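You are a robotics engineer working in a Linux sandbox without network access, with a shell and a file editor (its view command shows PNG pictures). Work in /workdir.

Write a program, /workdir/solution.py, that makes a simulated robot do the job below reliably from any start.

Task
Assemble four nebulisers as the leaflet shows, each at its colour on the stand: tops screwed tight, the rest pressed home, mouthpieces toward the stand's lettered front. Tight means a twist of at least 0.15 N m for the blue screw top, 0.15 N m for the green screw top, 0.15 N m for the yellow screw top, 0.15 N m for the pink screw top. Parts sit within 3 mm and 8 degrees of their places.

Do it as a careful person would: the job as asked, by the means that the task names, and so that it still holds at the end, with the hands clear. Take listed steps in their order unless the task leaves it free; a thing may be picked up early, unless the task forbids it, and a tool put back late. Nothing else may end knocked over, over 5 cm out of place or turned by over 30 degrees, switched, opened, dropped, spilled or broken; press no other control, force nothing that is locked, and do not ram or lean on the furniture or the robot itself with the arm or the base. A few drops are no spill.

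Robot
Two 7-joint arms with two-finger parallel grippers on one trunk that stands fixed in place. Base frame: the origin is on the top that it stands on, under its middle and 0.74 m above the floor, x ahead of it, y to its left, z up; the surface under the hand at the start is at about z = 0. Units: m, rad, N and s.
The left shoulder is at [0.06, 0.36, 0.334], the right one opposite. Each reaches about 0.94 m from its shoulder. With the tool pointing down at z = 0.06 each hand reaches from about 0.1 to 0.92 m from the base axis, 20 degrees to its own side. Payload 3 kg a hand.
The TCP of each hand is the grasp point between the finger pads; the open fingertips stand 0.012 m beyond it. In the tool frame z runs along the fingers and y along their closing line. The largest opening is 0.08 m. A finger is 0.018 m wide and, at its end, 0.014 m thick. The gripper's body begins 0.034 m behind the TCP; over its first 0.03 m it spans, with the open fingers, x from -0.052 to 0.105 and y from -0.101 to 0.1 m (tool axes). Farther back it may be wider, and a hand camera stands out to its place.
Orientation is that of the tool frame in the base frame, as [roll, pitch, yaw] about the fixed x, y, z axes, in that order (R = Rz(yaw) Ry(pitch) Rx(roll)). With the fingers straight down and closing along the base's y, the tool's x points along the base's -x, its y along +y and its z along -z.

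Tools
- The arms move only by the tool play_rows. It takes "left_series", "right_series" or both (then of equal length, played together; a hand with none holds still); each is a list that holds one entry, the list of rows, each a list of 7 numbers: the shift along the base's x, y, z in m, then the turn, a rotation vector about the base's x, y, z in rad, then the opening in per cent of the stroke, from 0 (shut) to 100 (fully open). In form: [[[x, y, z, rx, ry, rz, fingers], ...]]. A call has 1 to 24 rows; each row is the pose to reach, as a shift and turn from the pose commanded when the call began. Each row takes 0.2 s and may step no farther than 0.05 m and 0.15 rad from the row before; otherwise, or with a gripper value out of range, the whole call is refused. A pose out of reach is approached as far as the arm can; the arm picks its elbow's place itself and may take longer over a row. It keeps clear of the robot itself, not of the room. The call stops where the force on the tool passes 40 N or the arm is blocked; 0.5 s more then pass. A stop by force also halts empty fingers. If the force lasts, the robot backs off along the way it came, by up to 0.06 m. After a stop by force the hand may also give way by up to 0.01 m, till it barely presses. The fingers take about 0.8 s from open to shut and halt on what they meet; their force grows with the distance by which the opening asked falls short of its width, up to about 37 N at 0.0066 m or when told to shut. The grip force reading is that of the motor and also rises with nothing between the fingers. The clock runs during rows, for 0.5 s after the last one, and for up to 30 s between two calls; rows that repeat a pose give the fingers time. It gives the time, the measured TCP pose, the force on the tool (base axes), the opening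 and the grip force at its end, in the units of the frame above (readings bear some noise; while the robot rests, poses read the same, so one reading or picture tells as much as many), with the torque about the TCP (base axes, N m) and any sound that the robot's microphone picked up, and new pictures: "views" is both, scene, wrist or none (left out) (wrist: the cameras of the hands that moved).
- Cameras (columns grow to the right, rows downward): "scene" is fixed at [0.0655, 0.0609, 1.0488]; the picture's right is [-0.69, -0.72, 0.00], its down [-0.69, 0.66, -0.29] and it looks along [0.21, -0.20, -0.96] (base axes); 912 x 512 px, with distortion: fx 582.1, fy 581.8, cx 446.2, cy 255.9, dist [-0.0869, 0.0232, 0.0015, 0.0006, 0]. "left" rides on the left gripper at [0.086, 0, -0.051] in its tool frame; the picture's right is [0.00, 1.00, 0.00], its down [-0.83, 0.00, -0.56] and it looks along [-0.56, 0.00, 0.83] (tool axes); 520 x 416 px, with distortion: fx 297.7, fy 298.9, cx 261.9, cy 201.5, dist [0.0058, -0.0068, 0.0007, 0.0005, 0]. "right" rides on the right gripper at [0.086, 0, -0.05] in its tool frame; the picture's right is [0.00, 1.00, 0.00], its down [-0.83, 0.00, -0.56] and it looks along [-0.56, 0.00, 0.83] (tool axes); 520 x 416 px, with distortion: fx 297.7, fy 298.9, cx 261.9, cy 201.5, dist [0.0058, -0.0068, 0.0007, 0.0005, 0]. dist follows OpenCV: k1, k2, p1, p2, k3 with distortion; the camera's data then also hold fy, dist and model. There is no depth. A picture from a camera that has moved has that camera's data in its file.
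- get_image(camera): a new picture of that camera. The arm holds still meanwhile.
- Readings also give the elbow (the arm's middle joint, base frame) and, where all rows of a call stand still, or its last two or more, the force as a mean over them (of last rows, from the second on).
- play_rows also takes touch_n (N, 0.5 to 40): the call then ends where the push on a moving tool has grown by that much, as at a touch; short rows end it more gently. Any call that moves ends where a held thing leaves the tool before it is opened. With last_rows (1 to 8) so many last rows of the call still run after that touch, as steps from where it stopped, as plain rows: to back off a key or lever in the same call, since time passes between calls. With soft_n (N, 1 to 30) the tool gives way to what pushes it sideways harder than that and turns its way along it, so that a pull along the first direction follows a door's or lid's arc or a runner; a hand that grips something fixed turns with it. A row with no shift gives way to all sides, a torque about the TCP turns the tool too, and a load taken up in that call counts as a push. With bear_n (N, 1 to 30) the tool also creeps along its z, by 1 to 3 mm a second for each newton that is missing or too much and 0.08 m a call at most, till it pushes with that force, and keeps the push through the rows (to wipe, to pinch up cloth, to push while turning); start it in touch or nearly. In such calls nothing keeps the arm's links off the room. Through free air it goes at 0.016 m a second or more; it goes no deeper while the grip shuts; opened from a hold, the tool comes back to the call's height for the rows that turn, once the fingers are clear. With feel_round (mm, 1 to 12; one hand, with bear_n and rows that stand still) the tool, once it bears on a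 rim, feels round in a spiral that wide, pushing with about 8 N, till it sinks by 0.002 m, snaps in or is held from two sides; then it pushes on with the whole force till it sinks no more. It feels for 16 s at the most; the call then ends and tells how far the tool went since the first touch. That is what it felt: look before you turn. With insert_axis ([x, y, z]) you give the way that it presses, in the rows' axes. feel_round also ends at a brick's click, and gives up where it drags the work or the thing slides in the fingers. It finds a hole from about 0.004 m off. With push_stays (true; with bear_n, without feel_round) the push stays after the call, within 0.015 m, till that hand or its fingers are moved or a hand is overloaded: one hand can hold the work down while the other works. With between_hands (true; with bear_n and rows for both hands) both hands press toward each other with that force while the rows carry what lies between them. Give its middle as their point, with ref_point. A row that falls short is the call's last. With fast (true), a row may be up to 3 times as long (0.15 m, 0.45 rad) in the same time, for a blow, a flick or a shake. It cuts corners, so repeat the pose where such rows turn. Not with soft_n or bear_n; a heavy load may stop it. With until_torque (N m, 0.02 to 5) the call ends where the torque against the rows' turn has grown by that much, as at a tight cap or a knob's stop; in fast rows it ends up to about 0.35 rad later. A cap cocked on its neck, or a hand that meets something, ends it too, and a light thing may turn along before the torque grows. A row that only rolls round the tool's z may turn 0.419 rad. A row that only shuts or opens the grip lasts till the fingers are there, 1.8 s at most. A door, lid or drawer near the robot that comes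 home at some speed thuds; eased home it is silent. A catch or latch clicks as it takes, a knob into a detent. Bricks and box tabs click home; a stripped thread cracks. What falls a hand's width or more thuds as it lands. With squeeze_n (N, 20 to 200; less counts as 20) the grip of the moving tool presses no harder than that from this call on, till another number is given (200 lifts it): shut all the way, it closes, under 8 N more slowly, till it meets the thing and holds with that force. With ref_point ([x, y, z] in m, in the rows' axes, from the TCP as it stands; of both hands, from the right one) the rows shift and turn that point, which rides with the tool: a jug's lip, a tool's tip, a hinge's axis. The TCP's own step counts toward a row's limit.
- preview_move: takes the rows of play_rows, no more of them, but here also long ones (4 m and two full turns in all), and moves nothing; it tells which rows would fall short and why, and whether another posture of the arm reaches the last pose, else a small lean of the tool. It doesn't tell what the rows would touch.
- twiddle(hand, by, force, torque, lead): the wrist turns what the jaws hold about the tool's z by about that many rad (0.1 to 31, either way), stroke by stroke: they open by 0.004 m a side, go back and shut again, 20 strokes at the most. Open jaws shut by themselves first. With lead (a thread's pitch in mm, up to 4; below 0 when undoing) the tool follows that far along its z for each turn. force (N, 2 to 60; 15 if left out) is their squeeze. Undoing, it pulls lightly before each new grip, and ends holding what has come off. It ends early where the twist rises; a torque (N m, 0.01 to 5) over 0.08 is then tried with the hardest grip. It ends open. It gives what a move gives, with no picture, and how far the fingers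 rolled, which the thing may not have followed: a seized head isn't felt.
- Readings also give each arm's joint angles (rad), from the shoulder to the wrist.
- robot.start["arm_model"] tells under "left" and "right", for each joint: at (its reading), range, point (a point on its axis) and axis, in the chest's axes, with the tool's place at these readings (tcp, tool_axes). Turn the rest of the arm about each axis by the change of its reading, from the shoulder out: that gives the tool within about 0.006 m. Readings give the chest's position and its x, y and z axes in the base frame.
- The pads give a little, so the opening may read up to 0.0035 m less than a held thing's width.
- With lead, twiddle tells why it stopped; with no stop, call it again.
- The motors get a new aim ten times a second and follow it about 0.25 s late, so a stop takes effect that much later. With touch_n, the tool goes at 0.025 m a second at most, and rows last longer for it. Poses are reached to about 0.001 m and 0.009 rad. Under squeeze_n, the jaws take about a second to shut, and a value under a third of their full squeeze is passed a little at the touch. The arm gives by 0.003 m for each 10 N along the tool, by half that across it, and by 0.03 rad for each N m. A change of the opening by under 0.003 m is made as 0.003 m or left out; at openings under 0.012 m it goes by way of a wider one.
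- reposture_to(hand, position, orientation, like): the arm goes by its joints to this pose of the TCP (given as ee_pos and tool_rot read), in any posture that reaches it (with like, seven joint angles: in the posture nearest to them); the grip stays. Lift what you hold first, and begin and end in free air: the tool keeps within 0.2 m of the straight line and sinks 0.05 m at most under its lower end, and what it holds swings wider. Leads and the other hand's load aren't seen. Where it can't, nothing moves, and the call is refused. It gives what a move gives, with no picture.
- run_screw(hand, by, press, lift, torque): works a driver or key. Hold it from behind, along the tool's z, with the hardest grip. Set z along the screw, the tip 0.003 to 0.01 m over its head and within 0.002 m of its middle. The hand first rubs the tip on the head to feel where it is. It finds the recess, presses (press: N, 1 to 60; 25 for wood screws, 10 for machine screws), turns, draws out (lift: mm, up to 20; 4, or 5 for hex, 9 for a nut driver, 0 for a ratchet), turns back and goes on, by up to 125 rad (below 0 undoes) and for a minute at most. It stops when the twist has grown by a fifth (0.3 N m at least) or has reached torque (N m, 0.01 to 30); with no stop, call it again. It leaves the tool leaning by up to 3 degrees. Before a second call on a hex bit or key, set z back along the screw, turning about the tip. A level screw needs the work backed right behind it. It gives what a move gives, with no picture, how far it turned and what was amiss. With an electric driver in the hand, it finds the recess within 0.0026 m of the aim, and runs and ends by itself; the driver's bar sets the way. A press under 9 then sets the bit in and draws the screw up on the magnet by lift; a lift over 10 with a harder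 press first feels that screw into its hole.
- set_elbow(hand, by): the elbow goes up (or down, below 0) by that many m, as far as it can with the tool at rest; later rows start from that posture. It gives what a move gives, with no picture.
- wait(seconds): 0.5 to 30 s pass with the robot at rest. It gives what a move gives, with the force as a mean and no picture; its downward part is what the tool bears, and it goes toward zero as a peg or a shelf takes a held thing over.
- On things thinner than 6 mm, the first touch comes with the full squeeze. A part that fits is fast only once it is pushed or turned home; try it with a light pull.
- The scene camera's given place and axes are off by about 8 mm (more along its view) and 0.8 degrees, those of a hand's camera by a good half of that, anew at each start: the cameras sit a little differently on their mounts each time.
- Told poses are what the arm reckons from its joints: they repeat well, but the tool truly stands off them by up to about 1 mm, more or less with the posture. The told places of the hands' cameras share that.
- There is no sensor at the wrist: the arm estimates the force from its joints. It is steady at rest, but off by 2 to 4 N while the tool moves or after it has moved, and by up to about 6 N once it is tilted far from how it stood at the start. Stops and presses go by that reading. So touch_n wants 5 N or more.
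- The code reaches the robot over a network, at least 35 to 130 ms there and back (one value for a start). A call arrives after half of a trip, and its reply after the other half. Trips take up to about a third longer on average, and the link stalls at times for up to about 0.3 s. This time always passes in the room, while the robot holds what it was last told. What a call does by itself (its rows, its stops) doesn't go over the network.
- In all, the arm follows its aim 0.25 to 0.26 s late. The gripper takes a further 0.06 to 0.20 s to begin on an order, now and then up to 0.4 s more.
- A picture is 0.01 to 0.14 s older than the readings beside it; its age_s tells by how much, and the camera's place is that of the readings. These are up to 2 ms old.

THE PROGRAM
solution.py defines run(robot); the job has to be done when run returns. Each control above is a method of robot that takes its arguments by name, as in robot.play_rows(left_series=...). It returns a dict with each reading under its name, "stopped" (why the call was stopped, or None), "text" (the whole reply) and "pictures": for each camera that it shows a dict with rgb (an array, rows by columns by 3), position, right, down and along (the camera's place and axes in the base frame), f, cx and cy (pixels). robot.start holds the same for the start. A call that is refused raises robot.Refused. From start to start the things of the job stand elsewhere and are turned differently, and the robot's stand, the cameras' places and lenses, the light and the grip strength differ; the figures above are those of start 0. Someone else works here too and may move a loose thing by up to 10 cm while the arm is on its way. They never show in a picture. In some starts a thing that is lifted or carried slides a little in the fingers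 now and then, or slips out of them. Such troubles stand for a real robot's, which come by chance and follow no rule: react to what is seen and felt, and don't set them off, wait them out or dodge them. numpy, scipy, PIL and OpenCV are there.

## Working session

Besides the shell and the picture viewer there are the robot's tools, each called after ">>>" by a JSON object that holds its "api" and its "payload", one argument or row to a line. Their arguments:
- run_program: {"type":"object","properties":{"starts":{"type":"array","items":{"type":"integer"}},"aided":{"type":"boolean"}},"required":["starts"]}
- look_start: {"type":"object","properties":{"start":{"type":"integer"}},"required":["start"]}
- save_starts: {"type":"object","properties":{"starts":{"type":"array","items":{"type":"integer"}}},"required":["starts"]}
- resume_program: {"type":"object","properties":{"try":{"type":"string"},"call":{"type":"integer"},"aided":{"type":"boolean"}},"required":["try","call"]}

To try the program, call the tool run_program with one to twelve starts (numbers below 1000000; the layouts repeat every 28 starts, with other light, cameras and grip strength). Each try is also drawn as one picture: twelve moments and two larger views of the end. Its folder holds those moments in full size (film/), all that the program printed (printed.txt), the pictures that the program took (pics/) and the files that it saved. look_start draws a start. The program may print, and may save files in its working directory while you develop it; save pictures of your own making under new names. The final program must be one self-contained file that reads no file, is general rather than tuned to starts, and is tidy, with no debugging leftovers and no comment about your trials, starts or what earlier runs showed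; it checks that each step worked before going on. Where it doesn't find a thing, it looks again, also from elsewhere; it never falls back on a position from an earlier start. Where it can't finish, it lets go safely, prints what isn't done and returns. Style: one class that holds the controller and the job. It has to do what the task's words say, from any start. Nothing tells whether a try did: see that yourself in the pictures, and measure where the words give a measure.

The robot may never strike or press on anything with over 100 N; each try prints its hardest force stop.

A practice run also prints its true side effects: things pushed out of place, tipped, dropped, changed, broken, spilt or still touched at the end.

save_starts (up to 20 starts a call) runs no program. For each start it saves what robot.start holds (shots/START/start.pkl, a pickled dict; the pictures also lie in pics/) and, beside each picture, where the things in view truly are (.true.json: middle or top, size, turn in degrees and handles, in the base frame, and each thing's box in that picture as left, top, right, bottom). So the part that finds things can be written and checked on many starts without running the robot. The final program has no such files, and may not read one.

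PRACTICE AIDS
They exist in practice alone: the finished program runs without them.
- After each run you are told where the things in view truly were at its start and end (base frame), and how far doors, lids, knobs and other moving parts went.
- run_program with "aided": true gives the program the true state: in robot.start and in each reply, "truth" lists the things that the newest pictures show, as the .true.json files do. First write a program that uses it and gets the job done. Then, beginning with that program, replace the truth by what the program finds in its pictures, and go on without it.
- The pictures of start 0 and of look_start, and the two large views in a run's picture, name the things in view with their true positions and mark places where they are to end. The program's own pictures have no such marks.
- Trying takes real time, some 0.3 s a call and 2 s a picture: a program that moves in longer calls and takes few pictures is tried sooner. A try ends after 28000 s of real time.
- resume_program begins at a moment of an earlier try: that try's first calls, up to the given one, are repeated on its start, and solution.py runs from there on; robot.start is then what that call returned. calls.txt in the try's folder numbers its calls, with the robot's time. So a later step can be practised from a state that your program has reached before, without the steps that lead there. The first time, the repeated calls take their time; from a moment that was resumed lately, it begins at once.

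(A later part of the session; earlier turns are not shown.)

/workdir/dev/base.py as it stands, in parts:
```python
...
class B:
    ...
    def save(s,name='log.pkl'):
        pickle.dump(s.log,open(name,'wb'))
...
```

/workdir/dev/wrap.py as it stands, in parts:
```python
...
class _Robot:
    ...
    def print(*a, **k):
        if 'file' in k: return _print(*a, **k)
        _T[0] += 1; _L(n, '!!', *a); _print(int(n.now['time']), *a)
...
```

>>> {"api": "run_program", "payload": {
  "starts": [560,561,562,563,564,565,566,567,568,569,570,571]
}}

```text
start 560: the program ran to its end; ended at 1523 s after 877 calls; force stops 0; side effects: none; picture: runs/041_start560/film.png
truly, at the start (base frame, m): nebuliser stand middle [0.236, -0.189, 0.017], turned 159.0 degrees; jet cone middle [0.28, -0.495, 0.023], turned -90.0 degrees; jet cone middle [0.268, 0.23, 0.023], turned -93.0 degrees; jet cone middle [0.355, -0.555, 0.023], turned -90.0 degrees; jet cone middle [0.335, 0.106, 0.023], turned -93.0 degrees; blue nebuliser cup middle [0.339, 0.166, 0.025], turned -93.0 degrees; blue screw top middle [0.414, 0.161, 0.024], turned -93.0 degrees; blue valve chamber middle [0.43, -0.375, 0.024], turned -90.0 degrees; blue mouthpiece middle [0.253, 0.111, 0.03], turned -93.0 degrees; green nebuliser cup middle [0.355, -0.435, 0.025], turned -90.0 degrees; green screw top middle [0.43, -0.495, 0.024], turned -90.0 degrees; green valve chamber middle [0.332, 0.046, 0.024], turned -93.0 degrees; green mouthpiece middle [0.273, -0.375, 0.03], turned -90.0 degrees; yellow nebuliser cup middle [0.41, 0.101, 0.025], turned -93.0 degrees; yellow screw top middle [0.264, 0.17, 0.024], turned -93.0 degrees; yellow valve chamber middle [0.355, -0.375, 0.024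], turned -90.0 degrees
truly, at the end (base frame, m): nebuliser stand middle [0.233, -0.19, 0.017], turned 158.0 degrees; blue nebuliser cup middle [0.338, -0.235, 0.043], turned -172.0 degrees; blue screw top middle [0.338, -0.235, 0.072], turned -172.0 degrees; blue valve chamber middle [0.338, -0.235, 0.097], turned -96.0 degrees; blue mouthpiece middle [0.341, -0.228, 0.13], turned 157.0 degrees; green nebuliser cup middle [0.268, -0.206, 0.043], turned -119.0 degrees; green screw top middle [0.268, -0.206, 0.072], turned -152.0 degrees; green valve chamber middle [0.268, -0.206, 0.097], turned 140.0 degrees; green mouthpiece middle [0.271, -0.199, 0.13], turned 159.0 degrees; yellow nebuliser cup middle [0.197, -0.178, 0.043], turned 67.0 degrees; yellow screw top middle [0.197, -0.178, 0.072], turned 158.0 degrees; yellow valve chamber middle [0.197, -0.178, 0.097], turned -96.0 degrees; yellow infant mask middle [0.197, -0.178, 0.127], turned -24.0 degrees; pink nebuliser cup middle [0.127, -0.15, 0.043], turned -152.0 degrees; pink screw top middle [0.127, -0.15, 0.072], turned -65.0 degrees; pink valve chamber middle [0.127, -0.15, 0.097], turned 141.0 degrees

start 561: the program ran to its end; ended at 1658 s after 896 calls; force stops 0; side effects: none; picture: runs/041_start561/film.png
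truly, at the start (base frame, m): nebuliser stand middle [0.277, 0.06, 0.017], turned -88.0 degrees; jet cone middle [0.193, -0.297, 0.019], turned -142.0 degrees; jet cone middle [0.28, 0.455, 0.023], turned -90.0 degrees; jet cone middle [0.355, -0.355, 0.023], turned -90.0 degrees; jet cone middle [0.355, 0.335, 0.023], turned -90.0 degrees; blue nebuliser cup middle [0.355, 0.395, 0.025], turned -90.0 degrees; blue screw top middle [0.43, 0.395, 0.024], turned -90.0 degrees; blue valve chamber middle [0.43, -0.175, 0.024], turned -90.0 degrees; blue mouthpiece middle [0.273, 0.335, 0.03], turned -90.0 degrees; green nebuliser cup middle [0.355, -0.235, 0.025], turned -90.0 degrees; green screw top middle [0.43, -0.295, 0.024], turned -90.0 degrees; green valve chamber middle [0.355, 0.275, 0.024], turned -90.0 degrees; green mouthpiece middle [0.268, -0.174, 0.017], turned 43.0 degrees; yellow nebuliser cup middle [0.43, 0.335, 0.025], turned -90.0 degrees; yellow screw top middle [0.28, 0.395, 0.024], turned -90.0 degrees; yellow valve chamber middle [0.355, -0.175, 0.024], turned -90.0 degrees
truly, at the end (base frame, m): nebuliser stand middle [0.276, 0.06, 0.017], turned -87.0 degrees; blue nebuliser cup middle [0.272, 0.174, 0.043], turned -173.0 degrees; blue screw top middle [0.272, 0.174, 0.072], turned -157.0 degrees; blue valve chamber middle [0.272, 0.174, 0.097], turned -117.0 degrees; blue mouthpiece middle [0.264, 0.174, 0.13], turned -87.0 degrees; green nebuliser cup middle [0.276, 0.098, 0.043], turned -175.0 degrees; green screw top middle [0.276, 0.098, 0.072], turned 171.0 degrees; green valve chamber middle [0.276, 0.098, 0.097], turned -177.0 degrees; green mouthpiece middle [0.268, 0.098, 0.13], turned -87.0 degrees; yellow nebuliser cup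 middle [0.279, 0.022, 0.043], turned 143.0 degrees; yellow screw top middle [0.279, 0.022, 0.072], turned 142.0 degrees; yellow valve chamber middle [0.279, 0.022, 0.097], turned -177.0 degrees; yellow infant mask middle [0.279, 0.022, 0.127], turned -132.0 degrees; pink nebuliser cup middle [0.283, -0.054, 0.043], turned 161.0 degrees; pink screw top middle [0.283, -0.054, 0.072], turned 141.0 degrees; pink valve chamber middle [0.283, -0.054, 0.097], turned -162.0 degrees

start 562: the program ran to its end; ended at 1937 s after 1062 calls; force stops 1, the hardest at 45 N; side effects: none; picture: runs/041_start562/film.png
truly, at the start (base frame, m): nebuliser stand middle [0.227, 0.099, 0.017], turned 7.0 degrees; jet cone middle [0.28, -0.295, 0.023], turned -90.0 degrees; jet cone middle [0.274, 0.421, 0.023], turned -98.0 degrees; jet cone middle [0.355, -0.355, 0.023], turned -90.0 degrees; jet cone middle [0.332, 0.292, 0.023], turned -98.0 degrees; blue nebuliser cup middle [0.34, 0.351, 0.025], turned -98.0 degrees; blue screw top middle [0.414, 0.341, 0.024], turned -98.0 degrees; blue valve chamber middle [0.43, -0.175, 0.024], turned -90.0 degrees; blue mouthpiece middle [0.25, 0.303, 0.03], turned -98.0 degrees; green nebuliser cup middle [0.355, -0.235, 0.025], turned -90.0 degrees; green screw top middle [0.43, -0.295, 0.024], turned -90.0 degrees; green valve chamber middle [0.324, 0.233, 0.024], turned -98.0 degrees; green mouthpiece middle [0.273, -0.175, 0.03], turned -90.0 degrees; yellow nebuliser cup middle [0.406, 0.282, 0.025], turned -98.0 degrees; yellow screw top middle [0.266, 0.362, 0.024], turned -98.0 degrees; yellow valve chamber middle [0.355, -0.175, 0.024], turned -90.0 degrees
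truly, at the end (base frame, m): nebuliser stand middle [0.226, 0.1, 0.017], turned 7.0 degrees; blue screw top middle [0.113, 0.087, 0.072], turned -129.0 degrees; blue valve chamber middle [0.113, 0.087, 0.097], turned -83.0 degrees; blue mouthpiece middle [0.114, 0.08, 0.13], turned 7.0 degrees; green nebuliser cup middle [0.188, 0.097, 0.043], turned -126.0 degrees; green screw top middle [0.188, 0.097, 0.072], turned -122.0 degrees; green valve chamber middle [0.188, 0.097, 0.097], turned -109.0 degrees; green mouthpiece middle [0.189, 0.089, 0.13], turned 7.0 degrees; yellow nebuliser cup middle [0.263, 0.107, 0.043], turned 36.0 degrees; yellow screw top middle [0.263, 0.107, 0.072], turned -101.0 degrees; yellow valve chamber middle [0.263, 0.107, 0.097], turned -82.0 degrees; yellow infant mask middle [0.263, 0.107, 0.127], turned -82.0 degrees; pink nebuliser cup middle [0.339, 0.116, 0.043], turned 88.0 degrees; pink screw top middle [0.339, 0.116, 0.072], turned -106.0 degrees; pink valve chamber middle [0.339, 0.116, 0.097], turned -92.0 degrees; pink infant mask middle [0.339, 0.116, 0.127], turned -93.0 degrees
yellow cup: a part slipped out of the fingers
green valve: a part is not where it was

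start 563: the program ran to its end; ended at 1717 s after 985 calls; force stops 1, the hardest at 59 N; side effects: none; picture: runs/041_start563/film.png
truly, at the start (base frame, m): nebuliser stand middle [0.283, -0.102, 0.017], turned 3.0 degrees; jet cone middle [0.26, 0.334, 0.023], turned -88.0 degrees; jet cone middle [0.355, -0.455, 0.023], turned -90.0 degrees; jet cone middle [0.338, 0.216, 0.023], turned -88.0 degrees; blue nebuliser cup middle [0.337, 0.276, 0.025], turned -88.0 degrees; blue screw top middle [0.412, 0.278, 0.024], turned -88.0 degrees; blue valve chamber middle [0.43, -0.275, 0.024], turned -90.0 degrees; blue mouthpiece middle [0.256, 0.214, 0.03], turned -88.0 degrees; green nebuliser cup middle [0.355, -0.335, 0.025], turned -90.0 degrees; green screw top middle [0.43, -0.395, 0.024], turned -90.0 degrees; green valve chamber middle [0.34, 0.156, 0.024], turned -88.0 degrees; green mouthpiece middle [0.273, -0.275, 0.03], turned -90.0 degrees; yellow nebuliser cup middle [0.413, 0.218, 0.025], turned -88.0 degrees; yellow screw top middle [0.262, 0.274, 0.024], turned -88.0 degrees; yellow valve chamber middle [0.355, -0.275, 0.024], turned -90.0 degrees; yellow infant mask middle [0.43, -0.455, 0.027], turned -90.0 degrees
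truly, at the end (base frame, m): nebuliser stand middle [0.27, -0.107, 0.017], turned 10.0 degrees; blue screw top middle [0.158, -0.124, 0.072], turned 28.0 degrees; blue valve chamber middle [0.158, -0.124, 0.097], turned -111.0 degrees; blue mouthpiece middle [0.159, -0.132, 0.13], turned 10.0 degrees; green screw top middle [0.233, -0.111, 0.072], turned -87.0 degrees; green valve chamber middle [0.233, -0.111, 0.097], turned -79.0 degrees; green mouthpiece middle [0.234, -0.119, 0.13], turned 10.0 degrees; yellow nebuliser cup middle [0.308, -0.099, 0.043], turned -103.0 degrees; yellow screw top middle [0.308, -0.099, 0.072], turned -126.0 degrees; yellow valve chamber middle [0.308, -0.099, 0.097], turned -80.0 degrees; yellow infant mask middle [0.308, -0.099, 0.127], turned -81.0 degrees; pink nebuliser cup middle [0.383, -0.086, 0.043], turned -47.0 degrees; pink screw top middle [0.383, -0.086, 0.072], turned -108.0 degrees; pink valve chamber middle [0.383, -0.086, 0.097], turned -79.0 degrees; pink infant mask middle [0.383, -0.086, 0.127], turned -79.0 degrees; teal pyjama top middle [0.141, -0.664, 0.031], its own corners (two of the hem, then the upper outer ends) [[0.07, -0.667, 0.002], [0.131, -0.666, 0.002], [0.17, -0.761, 0.001], [0.083, -0.584, 0.005]], the middle of its top edge [0.224, -0.663, 0.003], 19% lying open
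green top: a part is not where it was

start 564: the program ran to its end; ended at 1615 s after 899 calls; force stops 0; side effects: none; picture: runs/041_start564/film.png
truly, at the start (base frame, m): nebuliser stand middle [0.264, 0.05, 0.017], turned 28.0 degrees; jet cone middle [0.287, -0.319, 0.023], turned -102.0 degrees; jet cone middle [0.252, 0.421, 0.023], turned -90.0 degrees; jet cone middle [0.355, -0.355, 0.023], turned -90.0 degrees; jet cone middle [0.328, 0.301, 0.023], turned -90.0 degrees; blue nebuliser cup middle [0.327, 0.361, 0.025], turned -90.0 degrees; blue screw top middle [0.402, 0.361, 0.024], turned -90.0 degrees; blue valve chamber middle [0.43, -0.175, 0.024], turned -90.0 degrees; blue mouthpiece middle [0.245, 0.301, 0.03], turned -90.0 degrees; green nebuliser cup middle [0.355, -0.235, 0.025], turned -90.0 degrees; green screw top middle [0.43, -0.295, 0.024], turned -90.0 degrees; green valve chamber middle [0.328, 0.241, 0.024], turned -90.0 degrees; green mouthpiece middle [0.273, -0.175, 0.03], turned -90.0 degrees; yellow nebuliser cup middle [0.403, 0.301, 0.025], turned -90.0 degrees; yellow screw top middle [0.252, 0.361, 0.024], turned -90.0 degrees; yellow valve chamber middle [0.355, -0.175, 0.024], turned -90.0 degrees
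truly, at the end (base frame, m): nebuliser stand middle [0.261, 0.054, 0.017], turned 29.0 degrees; green nebuliser cup middle [0.227, 0.038, 0.043], turned -103.0 degrees; green screw top middle [0.227, 0.038, 0.072], turned -72.0 degrees; green valve chamber middle [0.227, 0.038, 0.097], turned -61.0 degrees; green mouthpiece middle [0.231, 0.031, 0.13], turned 30.0 degrees; yellow nebuliser cup middle [0.294, 0.074, 0.043], turned 42.0 degrees; yellow screw top middle [0.294, 0.074, 0.072], turned -124.0 degrees; yellow valve chamber middle [0.294, 0.074, 0.097], turned -62.0 degrees; yellow infant mask middle [0.294, 0.074, 0.127], turned 73.0 degrees; pink nebuliser cup middle [0.36, 0.111, 0.043], turned -148.0 degrees; pink screw top middle [0.36, 0.111, 0.072], turned -115.0 degrees; pink valve chamber middle [0.36, 0.111, 0.097], turned -61.0 degrees; pink infant mask middle [0.36, 0.111, 0.127], turned -61.0 degrees; teal pyjama top middle [0.14, -0.564, 0.031], its own corners (two of the hem, then the upper outer ends) [[0.07, -0.567, 0.002], [0.131, -0.566, 0.002], [0.17, -0.661, 0.001], [0.083, -0.484, 0.005]], the middle of its top edge [0.224, -0.563, 0.003], 19% lying open; washed parts tray middle [0.327, 0.331, 0.007], turned -90.0 degrees

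start 565: the program ran to its end; ended at 1586 s after 925 calls; force stops 0; side effects: none; picture: runs/041_start565/film.png
truly, at the start (base frame, m): nebuliser stand middle [0.275, -0.047, 0.017], turned -96.0 degrees; jet cone middle [0.224, -0.49, 0.019], turned -21.0 degrees; jet cone middle [0.26, 0.36, 0.023], turned -87.0 degrees; jet cone middle [0.355, -0.455, 0.023], turned -90.0 degrees; jet cone middle [0.341, 0.244, 0.023], turned -87.0 degrees; blue nebuliser cup middle [0.338, 0.303, 0.025], turned -87.0 degrees; blue screw top middle [0.413, 0.307, 0.024], turned -87.0 degrees; blue valve chamber middle [0.43, -0.275, 0.024], turned -90.0 degrees; blue mouthpiece middle [0.259, 0.239, 0.03], turned -87.0 degrees; green nebuliser cup middle [0.355, -0.335, 0.025], turned -90.0 degrees; green screw top middle [0.43, -0.395, 0.024], turned -90.0 degrees; green valve chamber middle [0.344, 0.184, 0.024], turned -87.0 degrees; green mouthpiece middle [0.273, -0.275, 0.03], turned -90.0 degrees; yellow nebuliser cup middle [0.416, 0.247, 0.025], turned -87.0 degrees; yellow screw top middle [0.263, 0.3, 0.024], turned -87.0 degrees; yellow valve chamber middle [0.355, -0.275, 0.024], turned -90.0 degrees
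truly, at the end (base frame, m): nebuliser stand middle [0.273, -0.047, 0.017], turned -96.0 degrees; blue nebuliser cup middle [0.287, 0.066, 0.043], turned -175.0 degrees; blue screw top middle [0.287, 0.066, 0.072], turned 141.0 degrees; blue valve chamber middle [0.287, 0.066, 0.097], turned -125.0 degrees; blue mouthpiece middle [0.279, 0.067, 0.13], turned -96.0 degrees; green nebuliser cup middle [0.279, -0.009, 0.043], turned -46.0 degrees; green screw top middle [0.279, -0.009, 0.072], turned 148.0 degrees; green valve chamber middle [0.279, -0.009, 0.097], turned 177.0 degrees; green mouthpiece middle [0.272, -0.009, 0.13], turned -96.0 degrees; yellow nebuliser cup middle [0.271, -0.085, 0.043], turned 156.0 degrees; yellow screw top middle [0.271, -0.085, 0.072], turned -171.0 degrees; yellow valve chamber middle [0.271, -0.085, 0.097], turned -36.0 degrees; yellow infant mask middle [0.271, -0.085, 0.127], turned -156.0 degrees; pink nebuliser cup middle [0.264, -0.161, 0.043], turned -62.0 degrees; pink screw top middle [0.264, -0.161, 0.072], turned -121.0 degrees; pink valve chamber middle [0.264, -0.161, 0.097], turned -138.0 degrees
green cup: a part is not where it was

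start 566: the program ran to its end; ended at 1525 s after 852 calls; force stops 0; side effects: none; picture: runs/041_start566/film.png
truly, at the start (base frame, m): nebuliser stand middle [0.275, -0.047, 0.017], turned 22.0 degrees; jet cone middle [0.191, -0.432, 0.019], turned 157.0 degrees; jet cone middle [0.256, 0.367, 0.023], turned -93.0 degrees; jet cone middle [0.355, -0.455, 0.023], turned -90.0 degrees; jet cone middle [0.326, 0.244, 0.023], turned -93.0 degrees; blue nebuliser cup middle [0.328, 0.303, 0.025], turned -93.0 degrees; blue screw top middle [0.403, 0.3, 0.024], turned -93.0 degrees; blue valve chamber middle [0.43, -0.275, 0.024], turned -90.0 degrees; blue mouthpiece middle [0.243, 0.247, 0.03], turned -93.0 degrees; green nebuliser cup middle [0.355, -0.335, 0.025], turned -90.0 degrees; green screw top middle [0.43, -0.395, 0.024], turned -90.0 degrees; green valve chamber middle [0.323, 0.184, 0.024], turned -93.0 degrees; green mouthpiece middle [0.273, -0.275, 0.03], turned -90.0 degrees; yellow nebuliser cup middle [0.4, 0.24, 0.025], turned -93.0 degrees; yellow screw top middle [0.253, 0.307, 0.024], turned -93.0 degrees; yellow valve chamber middle [0.355, -0.275, 0.024], turned -90.0 degrees
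truly, at the end (base frame, m): nebuliser stand middle [0.274, -0.047, 0.017], turned 22.0 degrees; blue screw top middle [0.168, -0.089, 0.072], turned 12.0 degrees; blue valve chamber middle [0.168, -0.089, 0.097], turned -53.0 degrees; blue mouthpiece middle [0.171, -0.096, 0.13], turned 23.0 degrees; green screw top middle [0.238, -0.06, 0.072], turned -94.0 degrees; green valve chamber middle [0.238, -0.06, 0.097], turned -70.0 degrees; green mouthpiece middle [0.241, -0.067, 0.13], turned 23.0 degrees; yellow nebuliser cup middle [0.308, -0.031, 0.043], turned -109.0 degrees; yellow screw top middle [0.308, -0.031, 0.072], turned 161.0 degrees; yellow valve chamber middle [0.308, -0.031, 0.097], turned -54.0 degrees; yellow infant mask middle [0.308, -0.031, 0.127], turned -68.0 degrees; pink nebuliser cup middle [0.379, -0.002, 0.043], turned 80.0 degrees; pink screw top middle [0.379, -0.002, 0.072], turned 154.0 degrees; pink valve chamber middle [0.379, -0.002, 0.097], turned -69.0 degrees; pink infant mask middle [0.379, -0.002, 0.127], turned -56.0 degrees; teal pyjama top middle [0.14, -0.664, 0.031], its own corners (two of the hem, then the upper outer ends) [[0.07, -0.667, 0.002], [0.131, -0.666, 0.002], [0.17, -0.761, 0.001], [0.083, -0.584, 0.005]], the middle of its top edge [0.224, -0.663, 0.003], 19% lying open

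start 567: the program ran to its end; ended at 1609 s after 964 calls; force stops 1, the hardest at 48 N; side effects: none; picture: runs/041_start567/film.png
truly, at the start (base frame, m): nebuliser stand middle [0.275, -0.05, 0.017], turned -90.0 degrees; jet cone middle [0.263, 0.37, 0.023], turned -88.0 degrees; jet cone middle [0.355, -0.455, 0.023], turned -90.0 degrees; jet cone middle [0.342, 0.252, 0.023], turned -88.0 degrees; blue nebuliser cup middle [0.34, 0.312, 0.025], turned -88.0 degrees; blue screw top middle [0.415, 0.315, 0.024], turned -88.0 degrees; blue valve chamber middle [0.43, -0.275, 0.024], turned -90.0 degrees; blue mouthpiece middle [0.259, 0.249, 0.03], turned -88.0 degrees; green nebuliser cup middle [0.355, -0.335, 0.025], turned -90.0 degrees; green screw top middle [0.43, -0.395, 0.024], turned -90.0 degrees; green valve chamber middle [0.344, 0.192, 0.024], turned -88.0 degrees; green mouthpiece middle [0.273, -0.275, 0.03], turned -90.0 degrees; yellow nebuliser cup middle [0.417, 0.255, 0.025], turned -88.0 degrees; yellow screw top middle [0.265, 0.31, 0.024], turned -88.0 degrees; yellow valve chamber middle [0.355, -0.275, 0.024], turned -90.0 degrees; yellow infant mask middle [0.43, -0.455, 0.027], turned -90.0 degrees
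truly, at the end (base frame, m): nebuliser stand middle [0.273, -0.05, 0.017], turned -90.0 degrees; blue nebuliser cup middle [0.276, 0.064, 0.043], turned 169.0 degrees; blue screw top middle [0.276, 0.064, 0.072], turned 137.0 degrees; blue valve chamber middle [0.276, 0.064, 0.097], turned -135.0 degrees; blue mouthpiece middle [0.268, 0.064, 0.13], turned -91.0 degrees; green nebuliser cup middle [0.275, -0.012, 0.043], turned -90.0 degrees; green screw top middle [0.275, -0.012, 0.072], turned 165.0 degrees; green valve chamber middle [0.275, -0.012, 0.097], turned -178.0 degrees; green mouthpiece middle [0.268, -0.012, 0.13], turned -91.0 degrees; yellow nebuliser cup middle [0.274, -0.088, 0.043], turned 152.0 degrees; yellow screw top middle [0.274, -0.088, 0.072], turned -41.0 degrees; yellow valve chamber middle [0.274, -0.088, 0.097], turned -60.0 degrees; yellow infant mask middle [0.274, -0.088, 0.127], turned -165.0 degrees; pink nebuliser cup middle [0.274, -0.164, 0.043], turned 83.0 degrees; pink screw top middle [0.274, -0.164, 0.072], turned -149.0 degrees; pink valve chamber middle [0.274, -0.164, 0.097], turned -148.0 degrees
pink top: a part is not where it was

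start 568: the program ran to its end; ended at 1782 s after 983 calls; force stops 1, the hardest at 49 N; side effects: none; picture: runs/041_start568/film.png
truly, at the start (base frame, m): nebuliser stand middle [0.272, 0.051, 0.017], turned -94.0 degrees; jet cone middle [0.249, -0.352, 0.023], turned -45.0 degrees; jet cone middle [0.28, 0.455, 0.023], turned -90.0 degrees; jet cone middle [0.355, -0.355, 0.023], turned -90.0 degrees; jet cone middle [0.355, 0.335, 0.023], turned -90.0 degrees; blue nebuliser cup middle [0.355, 0.395, 0.025], turned -90.0 degrees; blue screw top middle [0.43, 0.395, 0.024], turned -90.0 degrees; blue valve chamber middle [0.43, -0.175, 0.024], turned -90.0 degrees; blue mouthpiece middle [0.273, 0.335, 0.03], turned -90.0 degrees; green nebuliser cup middle [0.355, -0.235, 0.025], turned -90.0 degrees; green screw top middle [0.43, -0.295, 0.024], turned -90.0 degrees; green valve chamber middle [0.355, 0.275, 0.024], turned -90.0 degrees; green mouthpiece middle [0.296, -0.16, 0.017], turned 90.0 degrees; yellow nebuliser cup middle [0.43, 0.335, 0.025], turned -90.0 degrees; yellow screw top middle [0.28, 0.395, 0.024], turned -90.0 degrees; yellow valve chamber middle [0.355, -0.175, 0.024], turned -90.0 degrees
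truly, at the end (base frame, m): nebuliser stand middle [0.269, 0.052, 0.017], turned -94.0 degrees; blue nebuliser cup middle [0.28, 0.166, 0.043], turned 158.0 degrees; blue screw top middle [0.28, 0.166, 0.072], turned -146.0 degrees; blue valve chamber middle [0.28, 0.166, 0.097], turned -124.0 degrees; blue mouthpiece middle [0.272, 0.166, 0.13], turned -95.0 degrees; green nebuliser cup middle [0.274, 0.09, 0.043], turned -60.0 degrees; green screw top middle [0.274, 0.09, 0.072], turned 151.0 degrees; green valve chamber middle [0.274, 0.09, 0.097], turned -139.0 degrees; green mouthpiece middle [0.267, 0.091, 0.13], turned -96.0 degrees; yellow nebuliser cup middle [0.269, 0.014, 0.043], turned 135.0 degrees; yellow screw top middle [0.269, 0.014, 0.072], turned -135.0 degrees; yellow valve chamber middle [0.269, 0.014, 0.097], turned -154.0 degrees; yellow infant mask middle [0.269, 0.014, 0.127], turned -124.0 degrees; pink nebuliser cup middle [0.263, -0.062, 0.043], turned -51.0 degrees; pink screw top middle [0.263, -0.062, 0.072], turned -167.0 degrees; pink valve chamber middle [0.263, -0.062, 0.097], turned -94.0 degrees
pink cup: a part is not where it was

start 569: the program ran to its end; ended at 1537 s after 893 calls; force stops 0; side effects: none; picture: runs/041_start569/film.png
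truly, at the start (base frame, m): nebuliser stand middle [0.284, 0.038, 0.017], turned 172.0 degrees; jet cone middle [0.249, -0.311, 0.023], turned -40.0 degrees; jet cone middle [0.25, 0.415, 0.023], turned -83.0 degrees; jet cone middle [0.355, -0.355, 0.023], turned -90.0 degrees; jet cone middle [0.339, 0.305, 0.023], turned -83.0 degrees; blue nebuliser cup middle [0.332, 0.365, 0.025], turned -83.0 degrees; blue screw top middle [0.407, 0.374, 0.024], turned -83.0 degrees; blue valve chamber middle [0.43, -0.175, 0.024], turned -90.0 degrees; blue mouthpiece middle [0.258, 0.295, 0.03], turned -83.0 degrees; green nebuliser cup middle [0.355, -0.235, 0.025], turned -90.0 degrees; green screw top middle [0.43, -0.295, 0.024], turned -90.0 degrees; green valve chamber middle [0.347, 0.246, 0.024], turned -83.0 degrees; green mouthpiece middle [0.273, -0.175, 0.03], turned -90.0 degrees; yellow nebuliser cup middle [0.414, 0.314, 0.025], turned -83.0 degrees; yellow screw top middle [0.258, 0.356, 0.024], turned -83.0 degrees; yellow valve chamber middle [0.355, -0.175, 0.024], turned -90.0 degrees
truly, at the end (base frame, m): nebuliser stand middle [0.284, 0.039, 0.017], turned 171.0 degrees; blue nebuliser cup middle [0.396, 0.02, 0.043], turned 95.0 degrees; blue screw top middle [0.396, 0.02, 0.072], turned 50.0 degrees; blue valve chamber middle [0.396, 0.02, 0.097], turned 81.0 degrees; blue mouthpiece middle [0.398, 0.028, 0.13], turned 171.0 degrees; green nebuliser cup middle [0.321, 0.032, 0.043], turned -105.0 degrees; green screw top middle [0.321, 0.032, 0.072], turned 51.0 degrees; green valve chamber middle [0.321, 0.032, 0.097], turned 148.0 degrees; green mouthpiece middle [0.322, 0.039, 0.13], turned 171.0 degrees; yellow nebuliser cup middle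 [0.246, 0.043, 0.043], turned 84.0 degrees; yellow screw top middle [0.246, 0.043, 0.072], turned -22.0 degrees; yellow valve chamber middle [0.246, 0.043, 0.097], turned 21.0 degrees; yellow infant mask middle [0.246, 0.043, 0.127], turned 111.0 degrees; pink nebuliser cup middle [0.171, 0.054, 0.043], turned -61.0 degrees; pink screw top middle [0.171, 0.054, 0.072], turned -110.0 degrees; pink valve chamber middle [0.171, 0.054, 0.097], turned -134.0 degrees

start 570: the program ran to its end; ended at 1671 s after 948 calls; force stops 0; side effects: none; picture: runs/041_start570/film.png
truly, at the start (base frame, m): nebuliser stand middle [0.282, 0.053, 0.017], turned -89.0 degrees; jet cone middle [0.178, -0.317, 0.019], turned -8.0 degrees; jet cone middle [0.262, 0.449, 0.023], turned -88.0 degrees; jet cone middle [0.355, -0.355, 0.023], turned -90.0 degrees; jet cone middle [0.341, 0.331, 0.023], turned -88.0 degrees; blue nebuliser cup middle [0.339, 0.391, 0.025], turned -88.0 degrees; blue screw top middle [0.414, 0.393, 0.024], turned -88.0 degrees; blue valve chamber middle [0.43, -0.175, 0.024], turned -90.0 degrees; blue mouthpiece middle [0.259, 0.328, 0.03], turned -88.0 degrees; green nebuliser cup middle [0.355, -0.235, 0.025], turned -90.0 degrees; green screw top middle [0.43, -0.295, 0.024], turned -90.0 degrees; green valve chamber middle [0.343, 0.271, 0.024], turned -88.0 degrees; green mouthpiece middle [0.265, -0.157, 0.017], turned -75.0 degrees; yellow nebuliser cup middle [0.416, 0.333, 0.025], turned -88.0 degrees; yellow screw top middle [0.264, 0.389, 0.024], turned -88.0 degrees; yellow valve chamber middle [0.355, -0.175, 0.024], turned -90.0 degrees
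truly, at the end (base frame, m): nebuliser stand middle [0.281, 0.052, 0.017], turned -89.0 degrees; blue screw top middle [0.28, 0.166, 0.072], turned -145.0 degrees; blue valve chamber middle [0.28, 0.166, 0.097], turned -134.0 degrees; blue mouthpiece middle [0.272, 0.166, 0.13], turned -89.0 degrees; green screw top middle [0.282, 0.09, 0.072], turned 176.0 degrees; green valve chamber middle [0.282, 0.09, 0.097], turned -177.0 degrees; green mouthpiece middle [0.274, 0.09, 0.13], turned -88.0 degrees; yellow screw top middle [0.283, 0.014, 0.072], turned 157.0 degrees; yellow valve chamber middle [0.283, 0.014, 0.097], turned -134.0 degrees; yellow infant mask middle [0.283, 0.014, 0.127], turned -119.0 degrees; pink nebuliser cup middle [0.285, -0.062, 0.043], turned -170.0 degrees; pink screw top middle [0.285, -0.062, 0.072], turned 150.0 degrees; pink valve chamber middle [0.285, -0.062, 0.097], turned -87.0 degrees; pink infant mask middle [0.285, -0.062, 0.127], turned -162.0 degrees; teal pyjama top middle [0.14, -0.564, 0.031], its own corners (two of the hem, then the upper outer ends) [[0.07, -0.567, 0.002], [0.131, -0.566, 0.002], [0.17, -0.661, 0.001], [0.083, -0.484, 0.005]], the middle of its top edge [0.224, -0.563, 0.003], 19% lying open; washed parts tray middle [0.34, 0.361, 0.007], turned -88.0 degrees
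yellow cup: a part is not where it was

start 571: the program ran to its end; ended at 1546 s after 922 calls; force stops 0; side effects: none; picture: runs/041_start571/film.png
truly, at the start (base frame, m): nebuliser stand middle [0.277, 0.05, 0.017], turned -163.0 degrees; jet cone middle [0.252, 0.385, 0.023], turned -86.0 degrees; jet cone middle [0.348, -0.407, 0.023], turned -90.0 degrees; jet cone middle [0.336, 0.271, 0.023], turned -86.0 degrees; blue nebuliser cup middle [0.331, 0.331, 0.025], turned -86.0 degrees; blue screw top middle [0.406, 0.336, 0.024], turned -86.0 degrees; blue valve chamber middle [0.421, -0.227, 0.024], turned -90.0 degrees; blue mouthpiece middle [0.253, 0.265, 0.03], turned -86.0 degrees; green nebuliser cup middle [0.347, -0.287, 0.025], turned -90.0 degrees; green screw top middle [0.422, -0.347, 0.024], turned -90.0 degrees; green valve chamber middle [0.34, 0.211, 0.024], turned -86.0 degrees; green mouthpiece middle [0.264, -0.228, 0.03], turned -90.0 degrees; yellow nebuliser cup middle [0.41, 0.277, 0.025], turned -86.0 degrees; yellow screw top middle [0.256, 0.326, 0.024], turned -86.0 degrees; yellow valve chamber middle [0.346, -0.227, 0.024], turned -90.0 degrees; yellow infant mask middle [0.423, -0.407, 0.027], turned -90.0 degrees
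truly, at the end (base frame, m): nebuliser stand middle [0.276, 0.05, 0.017], turned -163.0 degrees; blue nebuliser cup middle [0.386, 0.081, 0.043], turned -133.0 degrees; blue screw top middle [0.386, 0.081, 0.072], turned 78.0 degrees; blue valve chamber middle [0.386, 0.081, 0.097], turned -124.0 degrees; blue mouthpiece middle [0.384, 0.088, 0.13], turned -163.0 degrees; green nebuliser cup middle [0.313, 0.059, 0.043], turned -85.0 degrees; green screw top middle [0.313, 0.059, 0.072], turned 59.0 degrees; green valve chamber middle [0.313, 0.059, 0.097], turned 154.0 degrees; green mouthpiece middle [0.311, 0.066, 0.13], turned -165.0 degrees; yellow nebuliser cup middle [0.24, 0.037, 0.043], turned 83.0 degrees; yellow screw top middle [0.24, 0.037, 0.072], turned -52.0 degrees; yellow valve chamber middle [0.24, 0.037, 0.097], turned -133.0 degrees; yellow infant mask middle [0.24, 0.037, 0.127], turned -118.0 degrees; pink nebuliser cup middle [0.167, 0.016, 0.043], turned -103.0 degrees; pink screw top middle [0.167, 0.016, 0.072], turned -116.0 degrees; pink valve chamber middle [0.167, 0.016, 0.097], turned -143.0 degrees
pink mask: a part is not where it was
```

```bash
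cd /workdir; md5sum solution.py; ls runs | tail -14; ls runs/041_start560 runs/041_start560/film; awk 'length>120' solution.py | wc -l
```

```text
1f93f129b6d04640a68a9b26d87b8dcb  solution.py
040_start47
040_start50
041_start560
041_start561
041_start562
041_start563
041_start564
041_start565
041_start566
041_start567
041_start568
041_start569
041_start570
041_start571
runs/041_start560:
calls.txt
film
film.png
pics
printed.txt
solution.py

runs/041_start560/film:
00_0s.png
01_34s.png
02_89s.png
03_162s.png
04_226s.png
05_354s.png
06_497s.png
07_765s.png
08_903s.png
09_1061s.png
10_1312s.png
11_1523s.png
0
```

View /workdir/runs/041_start560/film.png

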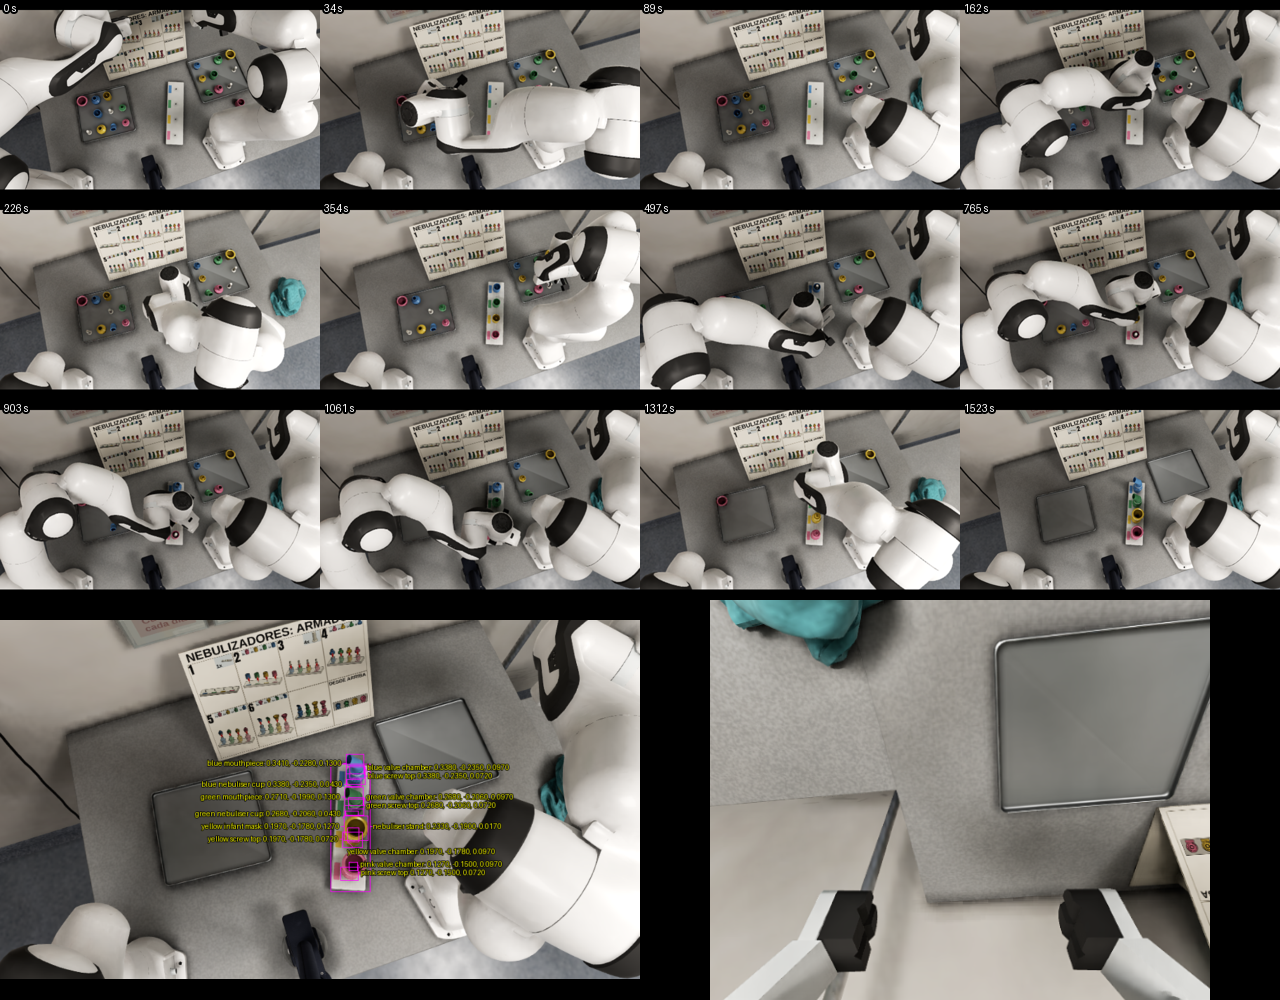

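```bash
cd /workdir; python3 -c "
from PIL import Image
import glob
for f in sorted(glob.glob('runs/041_start56[0-1]/film.png')): print(f, Image.open(f).size)
print(Image.open(sorted(glob.glob('runs/041_start560/film/*'))[-1]).size)
"; cat runs/041_start563/printed.txt
```

```text
runs/041_start560/film.png (1280, 1000)
runs/041_start561/film.png (1280, 1000)
(640, 400)
green top: a part is not where it was
```

```bash
cd /workdir; for s in 560 564; do ls runs/041_start$s/pics | tail -12; tail -15 runs/041_start$s/calls.txt | cut -c1-160; done
```

```text
904_left.json
904_left.png
906_left.json
906_left.png
909_left.json
909_left.png
919_left.json
919_left.png
921_left.json
921_left.png
932_left.json
932_left.png
861 1500.5 s play_rows
862 1501.4 s play_rows
863 1502.4 s play_rows
864 1505.0 s play_rows
865 1508.2 s play_rows
866 1509.1 s play_rows
867 1511.1 s play_rows
868 1512.1 s play_rows
869 1513.9 s play_rows
870 1513.9 s get_image
871 1517.6 s reposture_to
872 1520.0 s reposture_to
873 1521.0 s wait
874 1521.8 s reposture_to
875 1522.8 s wait
928_left.json
928_left.png
930_left.json
930_left.png
933_left.json
933_left.png
939_left.json
939_left.png
941_left.json
941_left.png
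952_left.json
952_left.png
885 1592.5 s play_rows
886 1593.5 s play_rows
887 1594.5 s play_rows
888 1595.5 s play_rows
889 1598.3 s play_rows
890 1601.5 s play_rows
891 1602.5 s play_rows
892 1604.9 s play_rows
893 1606.0 s play_rows
894 1607.8 s play_rows
895 1607.8 s get_image
896 1611.5 s reposture_to
897 1612.6 s wait
898 1613.4 s reposture_to
899 1614.5 s wait
```

```bash
cd /workdir; cat > dev/endmont.py <<'E'
import sys,glob
from PIL import Image, ImageDraw
run=sys.argv[1]
ds=sorted(glob.glob(f'runs/{run}_start*'))
W,H=400,320
M=Image.new('RGB',(W*4,H*3))
for i,d in enumerate(ds):
    ps=sorted([p for p in glob.glob(d+'/pics/*.png') if 'scene' not in p],key=lambda p:int(p.split('/')[-1].split('_')[0]))
    im=Image.open(ps[-1]).convert('RGB').resize((W,H))
    ImageDraw.Draw(im).text((3,3),d[-9:],fill=(255,255,0))
    M.paste(im,((i%4)*W,(i//4)*H))
M.save(f'/tmp/end_{run}.png')
M=Image.new('RGB',(533*3,300*4))
for i,d in enumerate(ds):
    ps=sorted(glob.glob(d+'/film/*.png'))
    im=Image.open(ps[-1]).convert('RGB').crop((0,20,640,380)).resize((533,300))
    ImageDraw.Draw(im).text((3,3),d[-9:],fill=(255,255,0))
    M.paste(im,((i%3)*533,(i//3)*300))
M.save(f'/tmp/endscene_{run}.png')
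E
python3 dev/endmont.py 041
```

```text
(no output)
```

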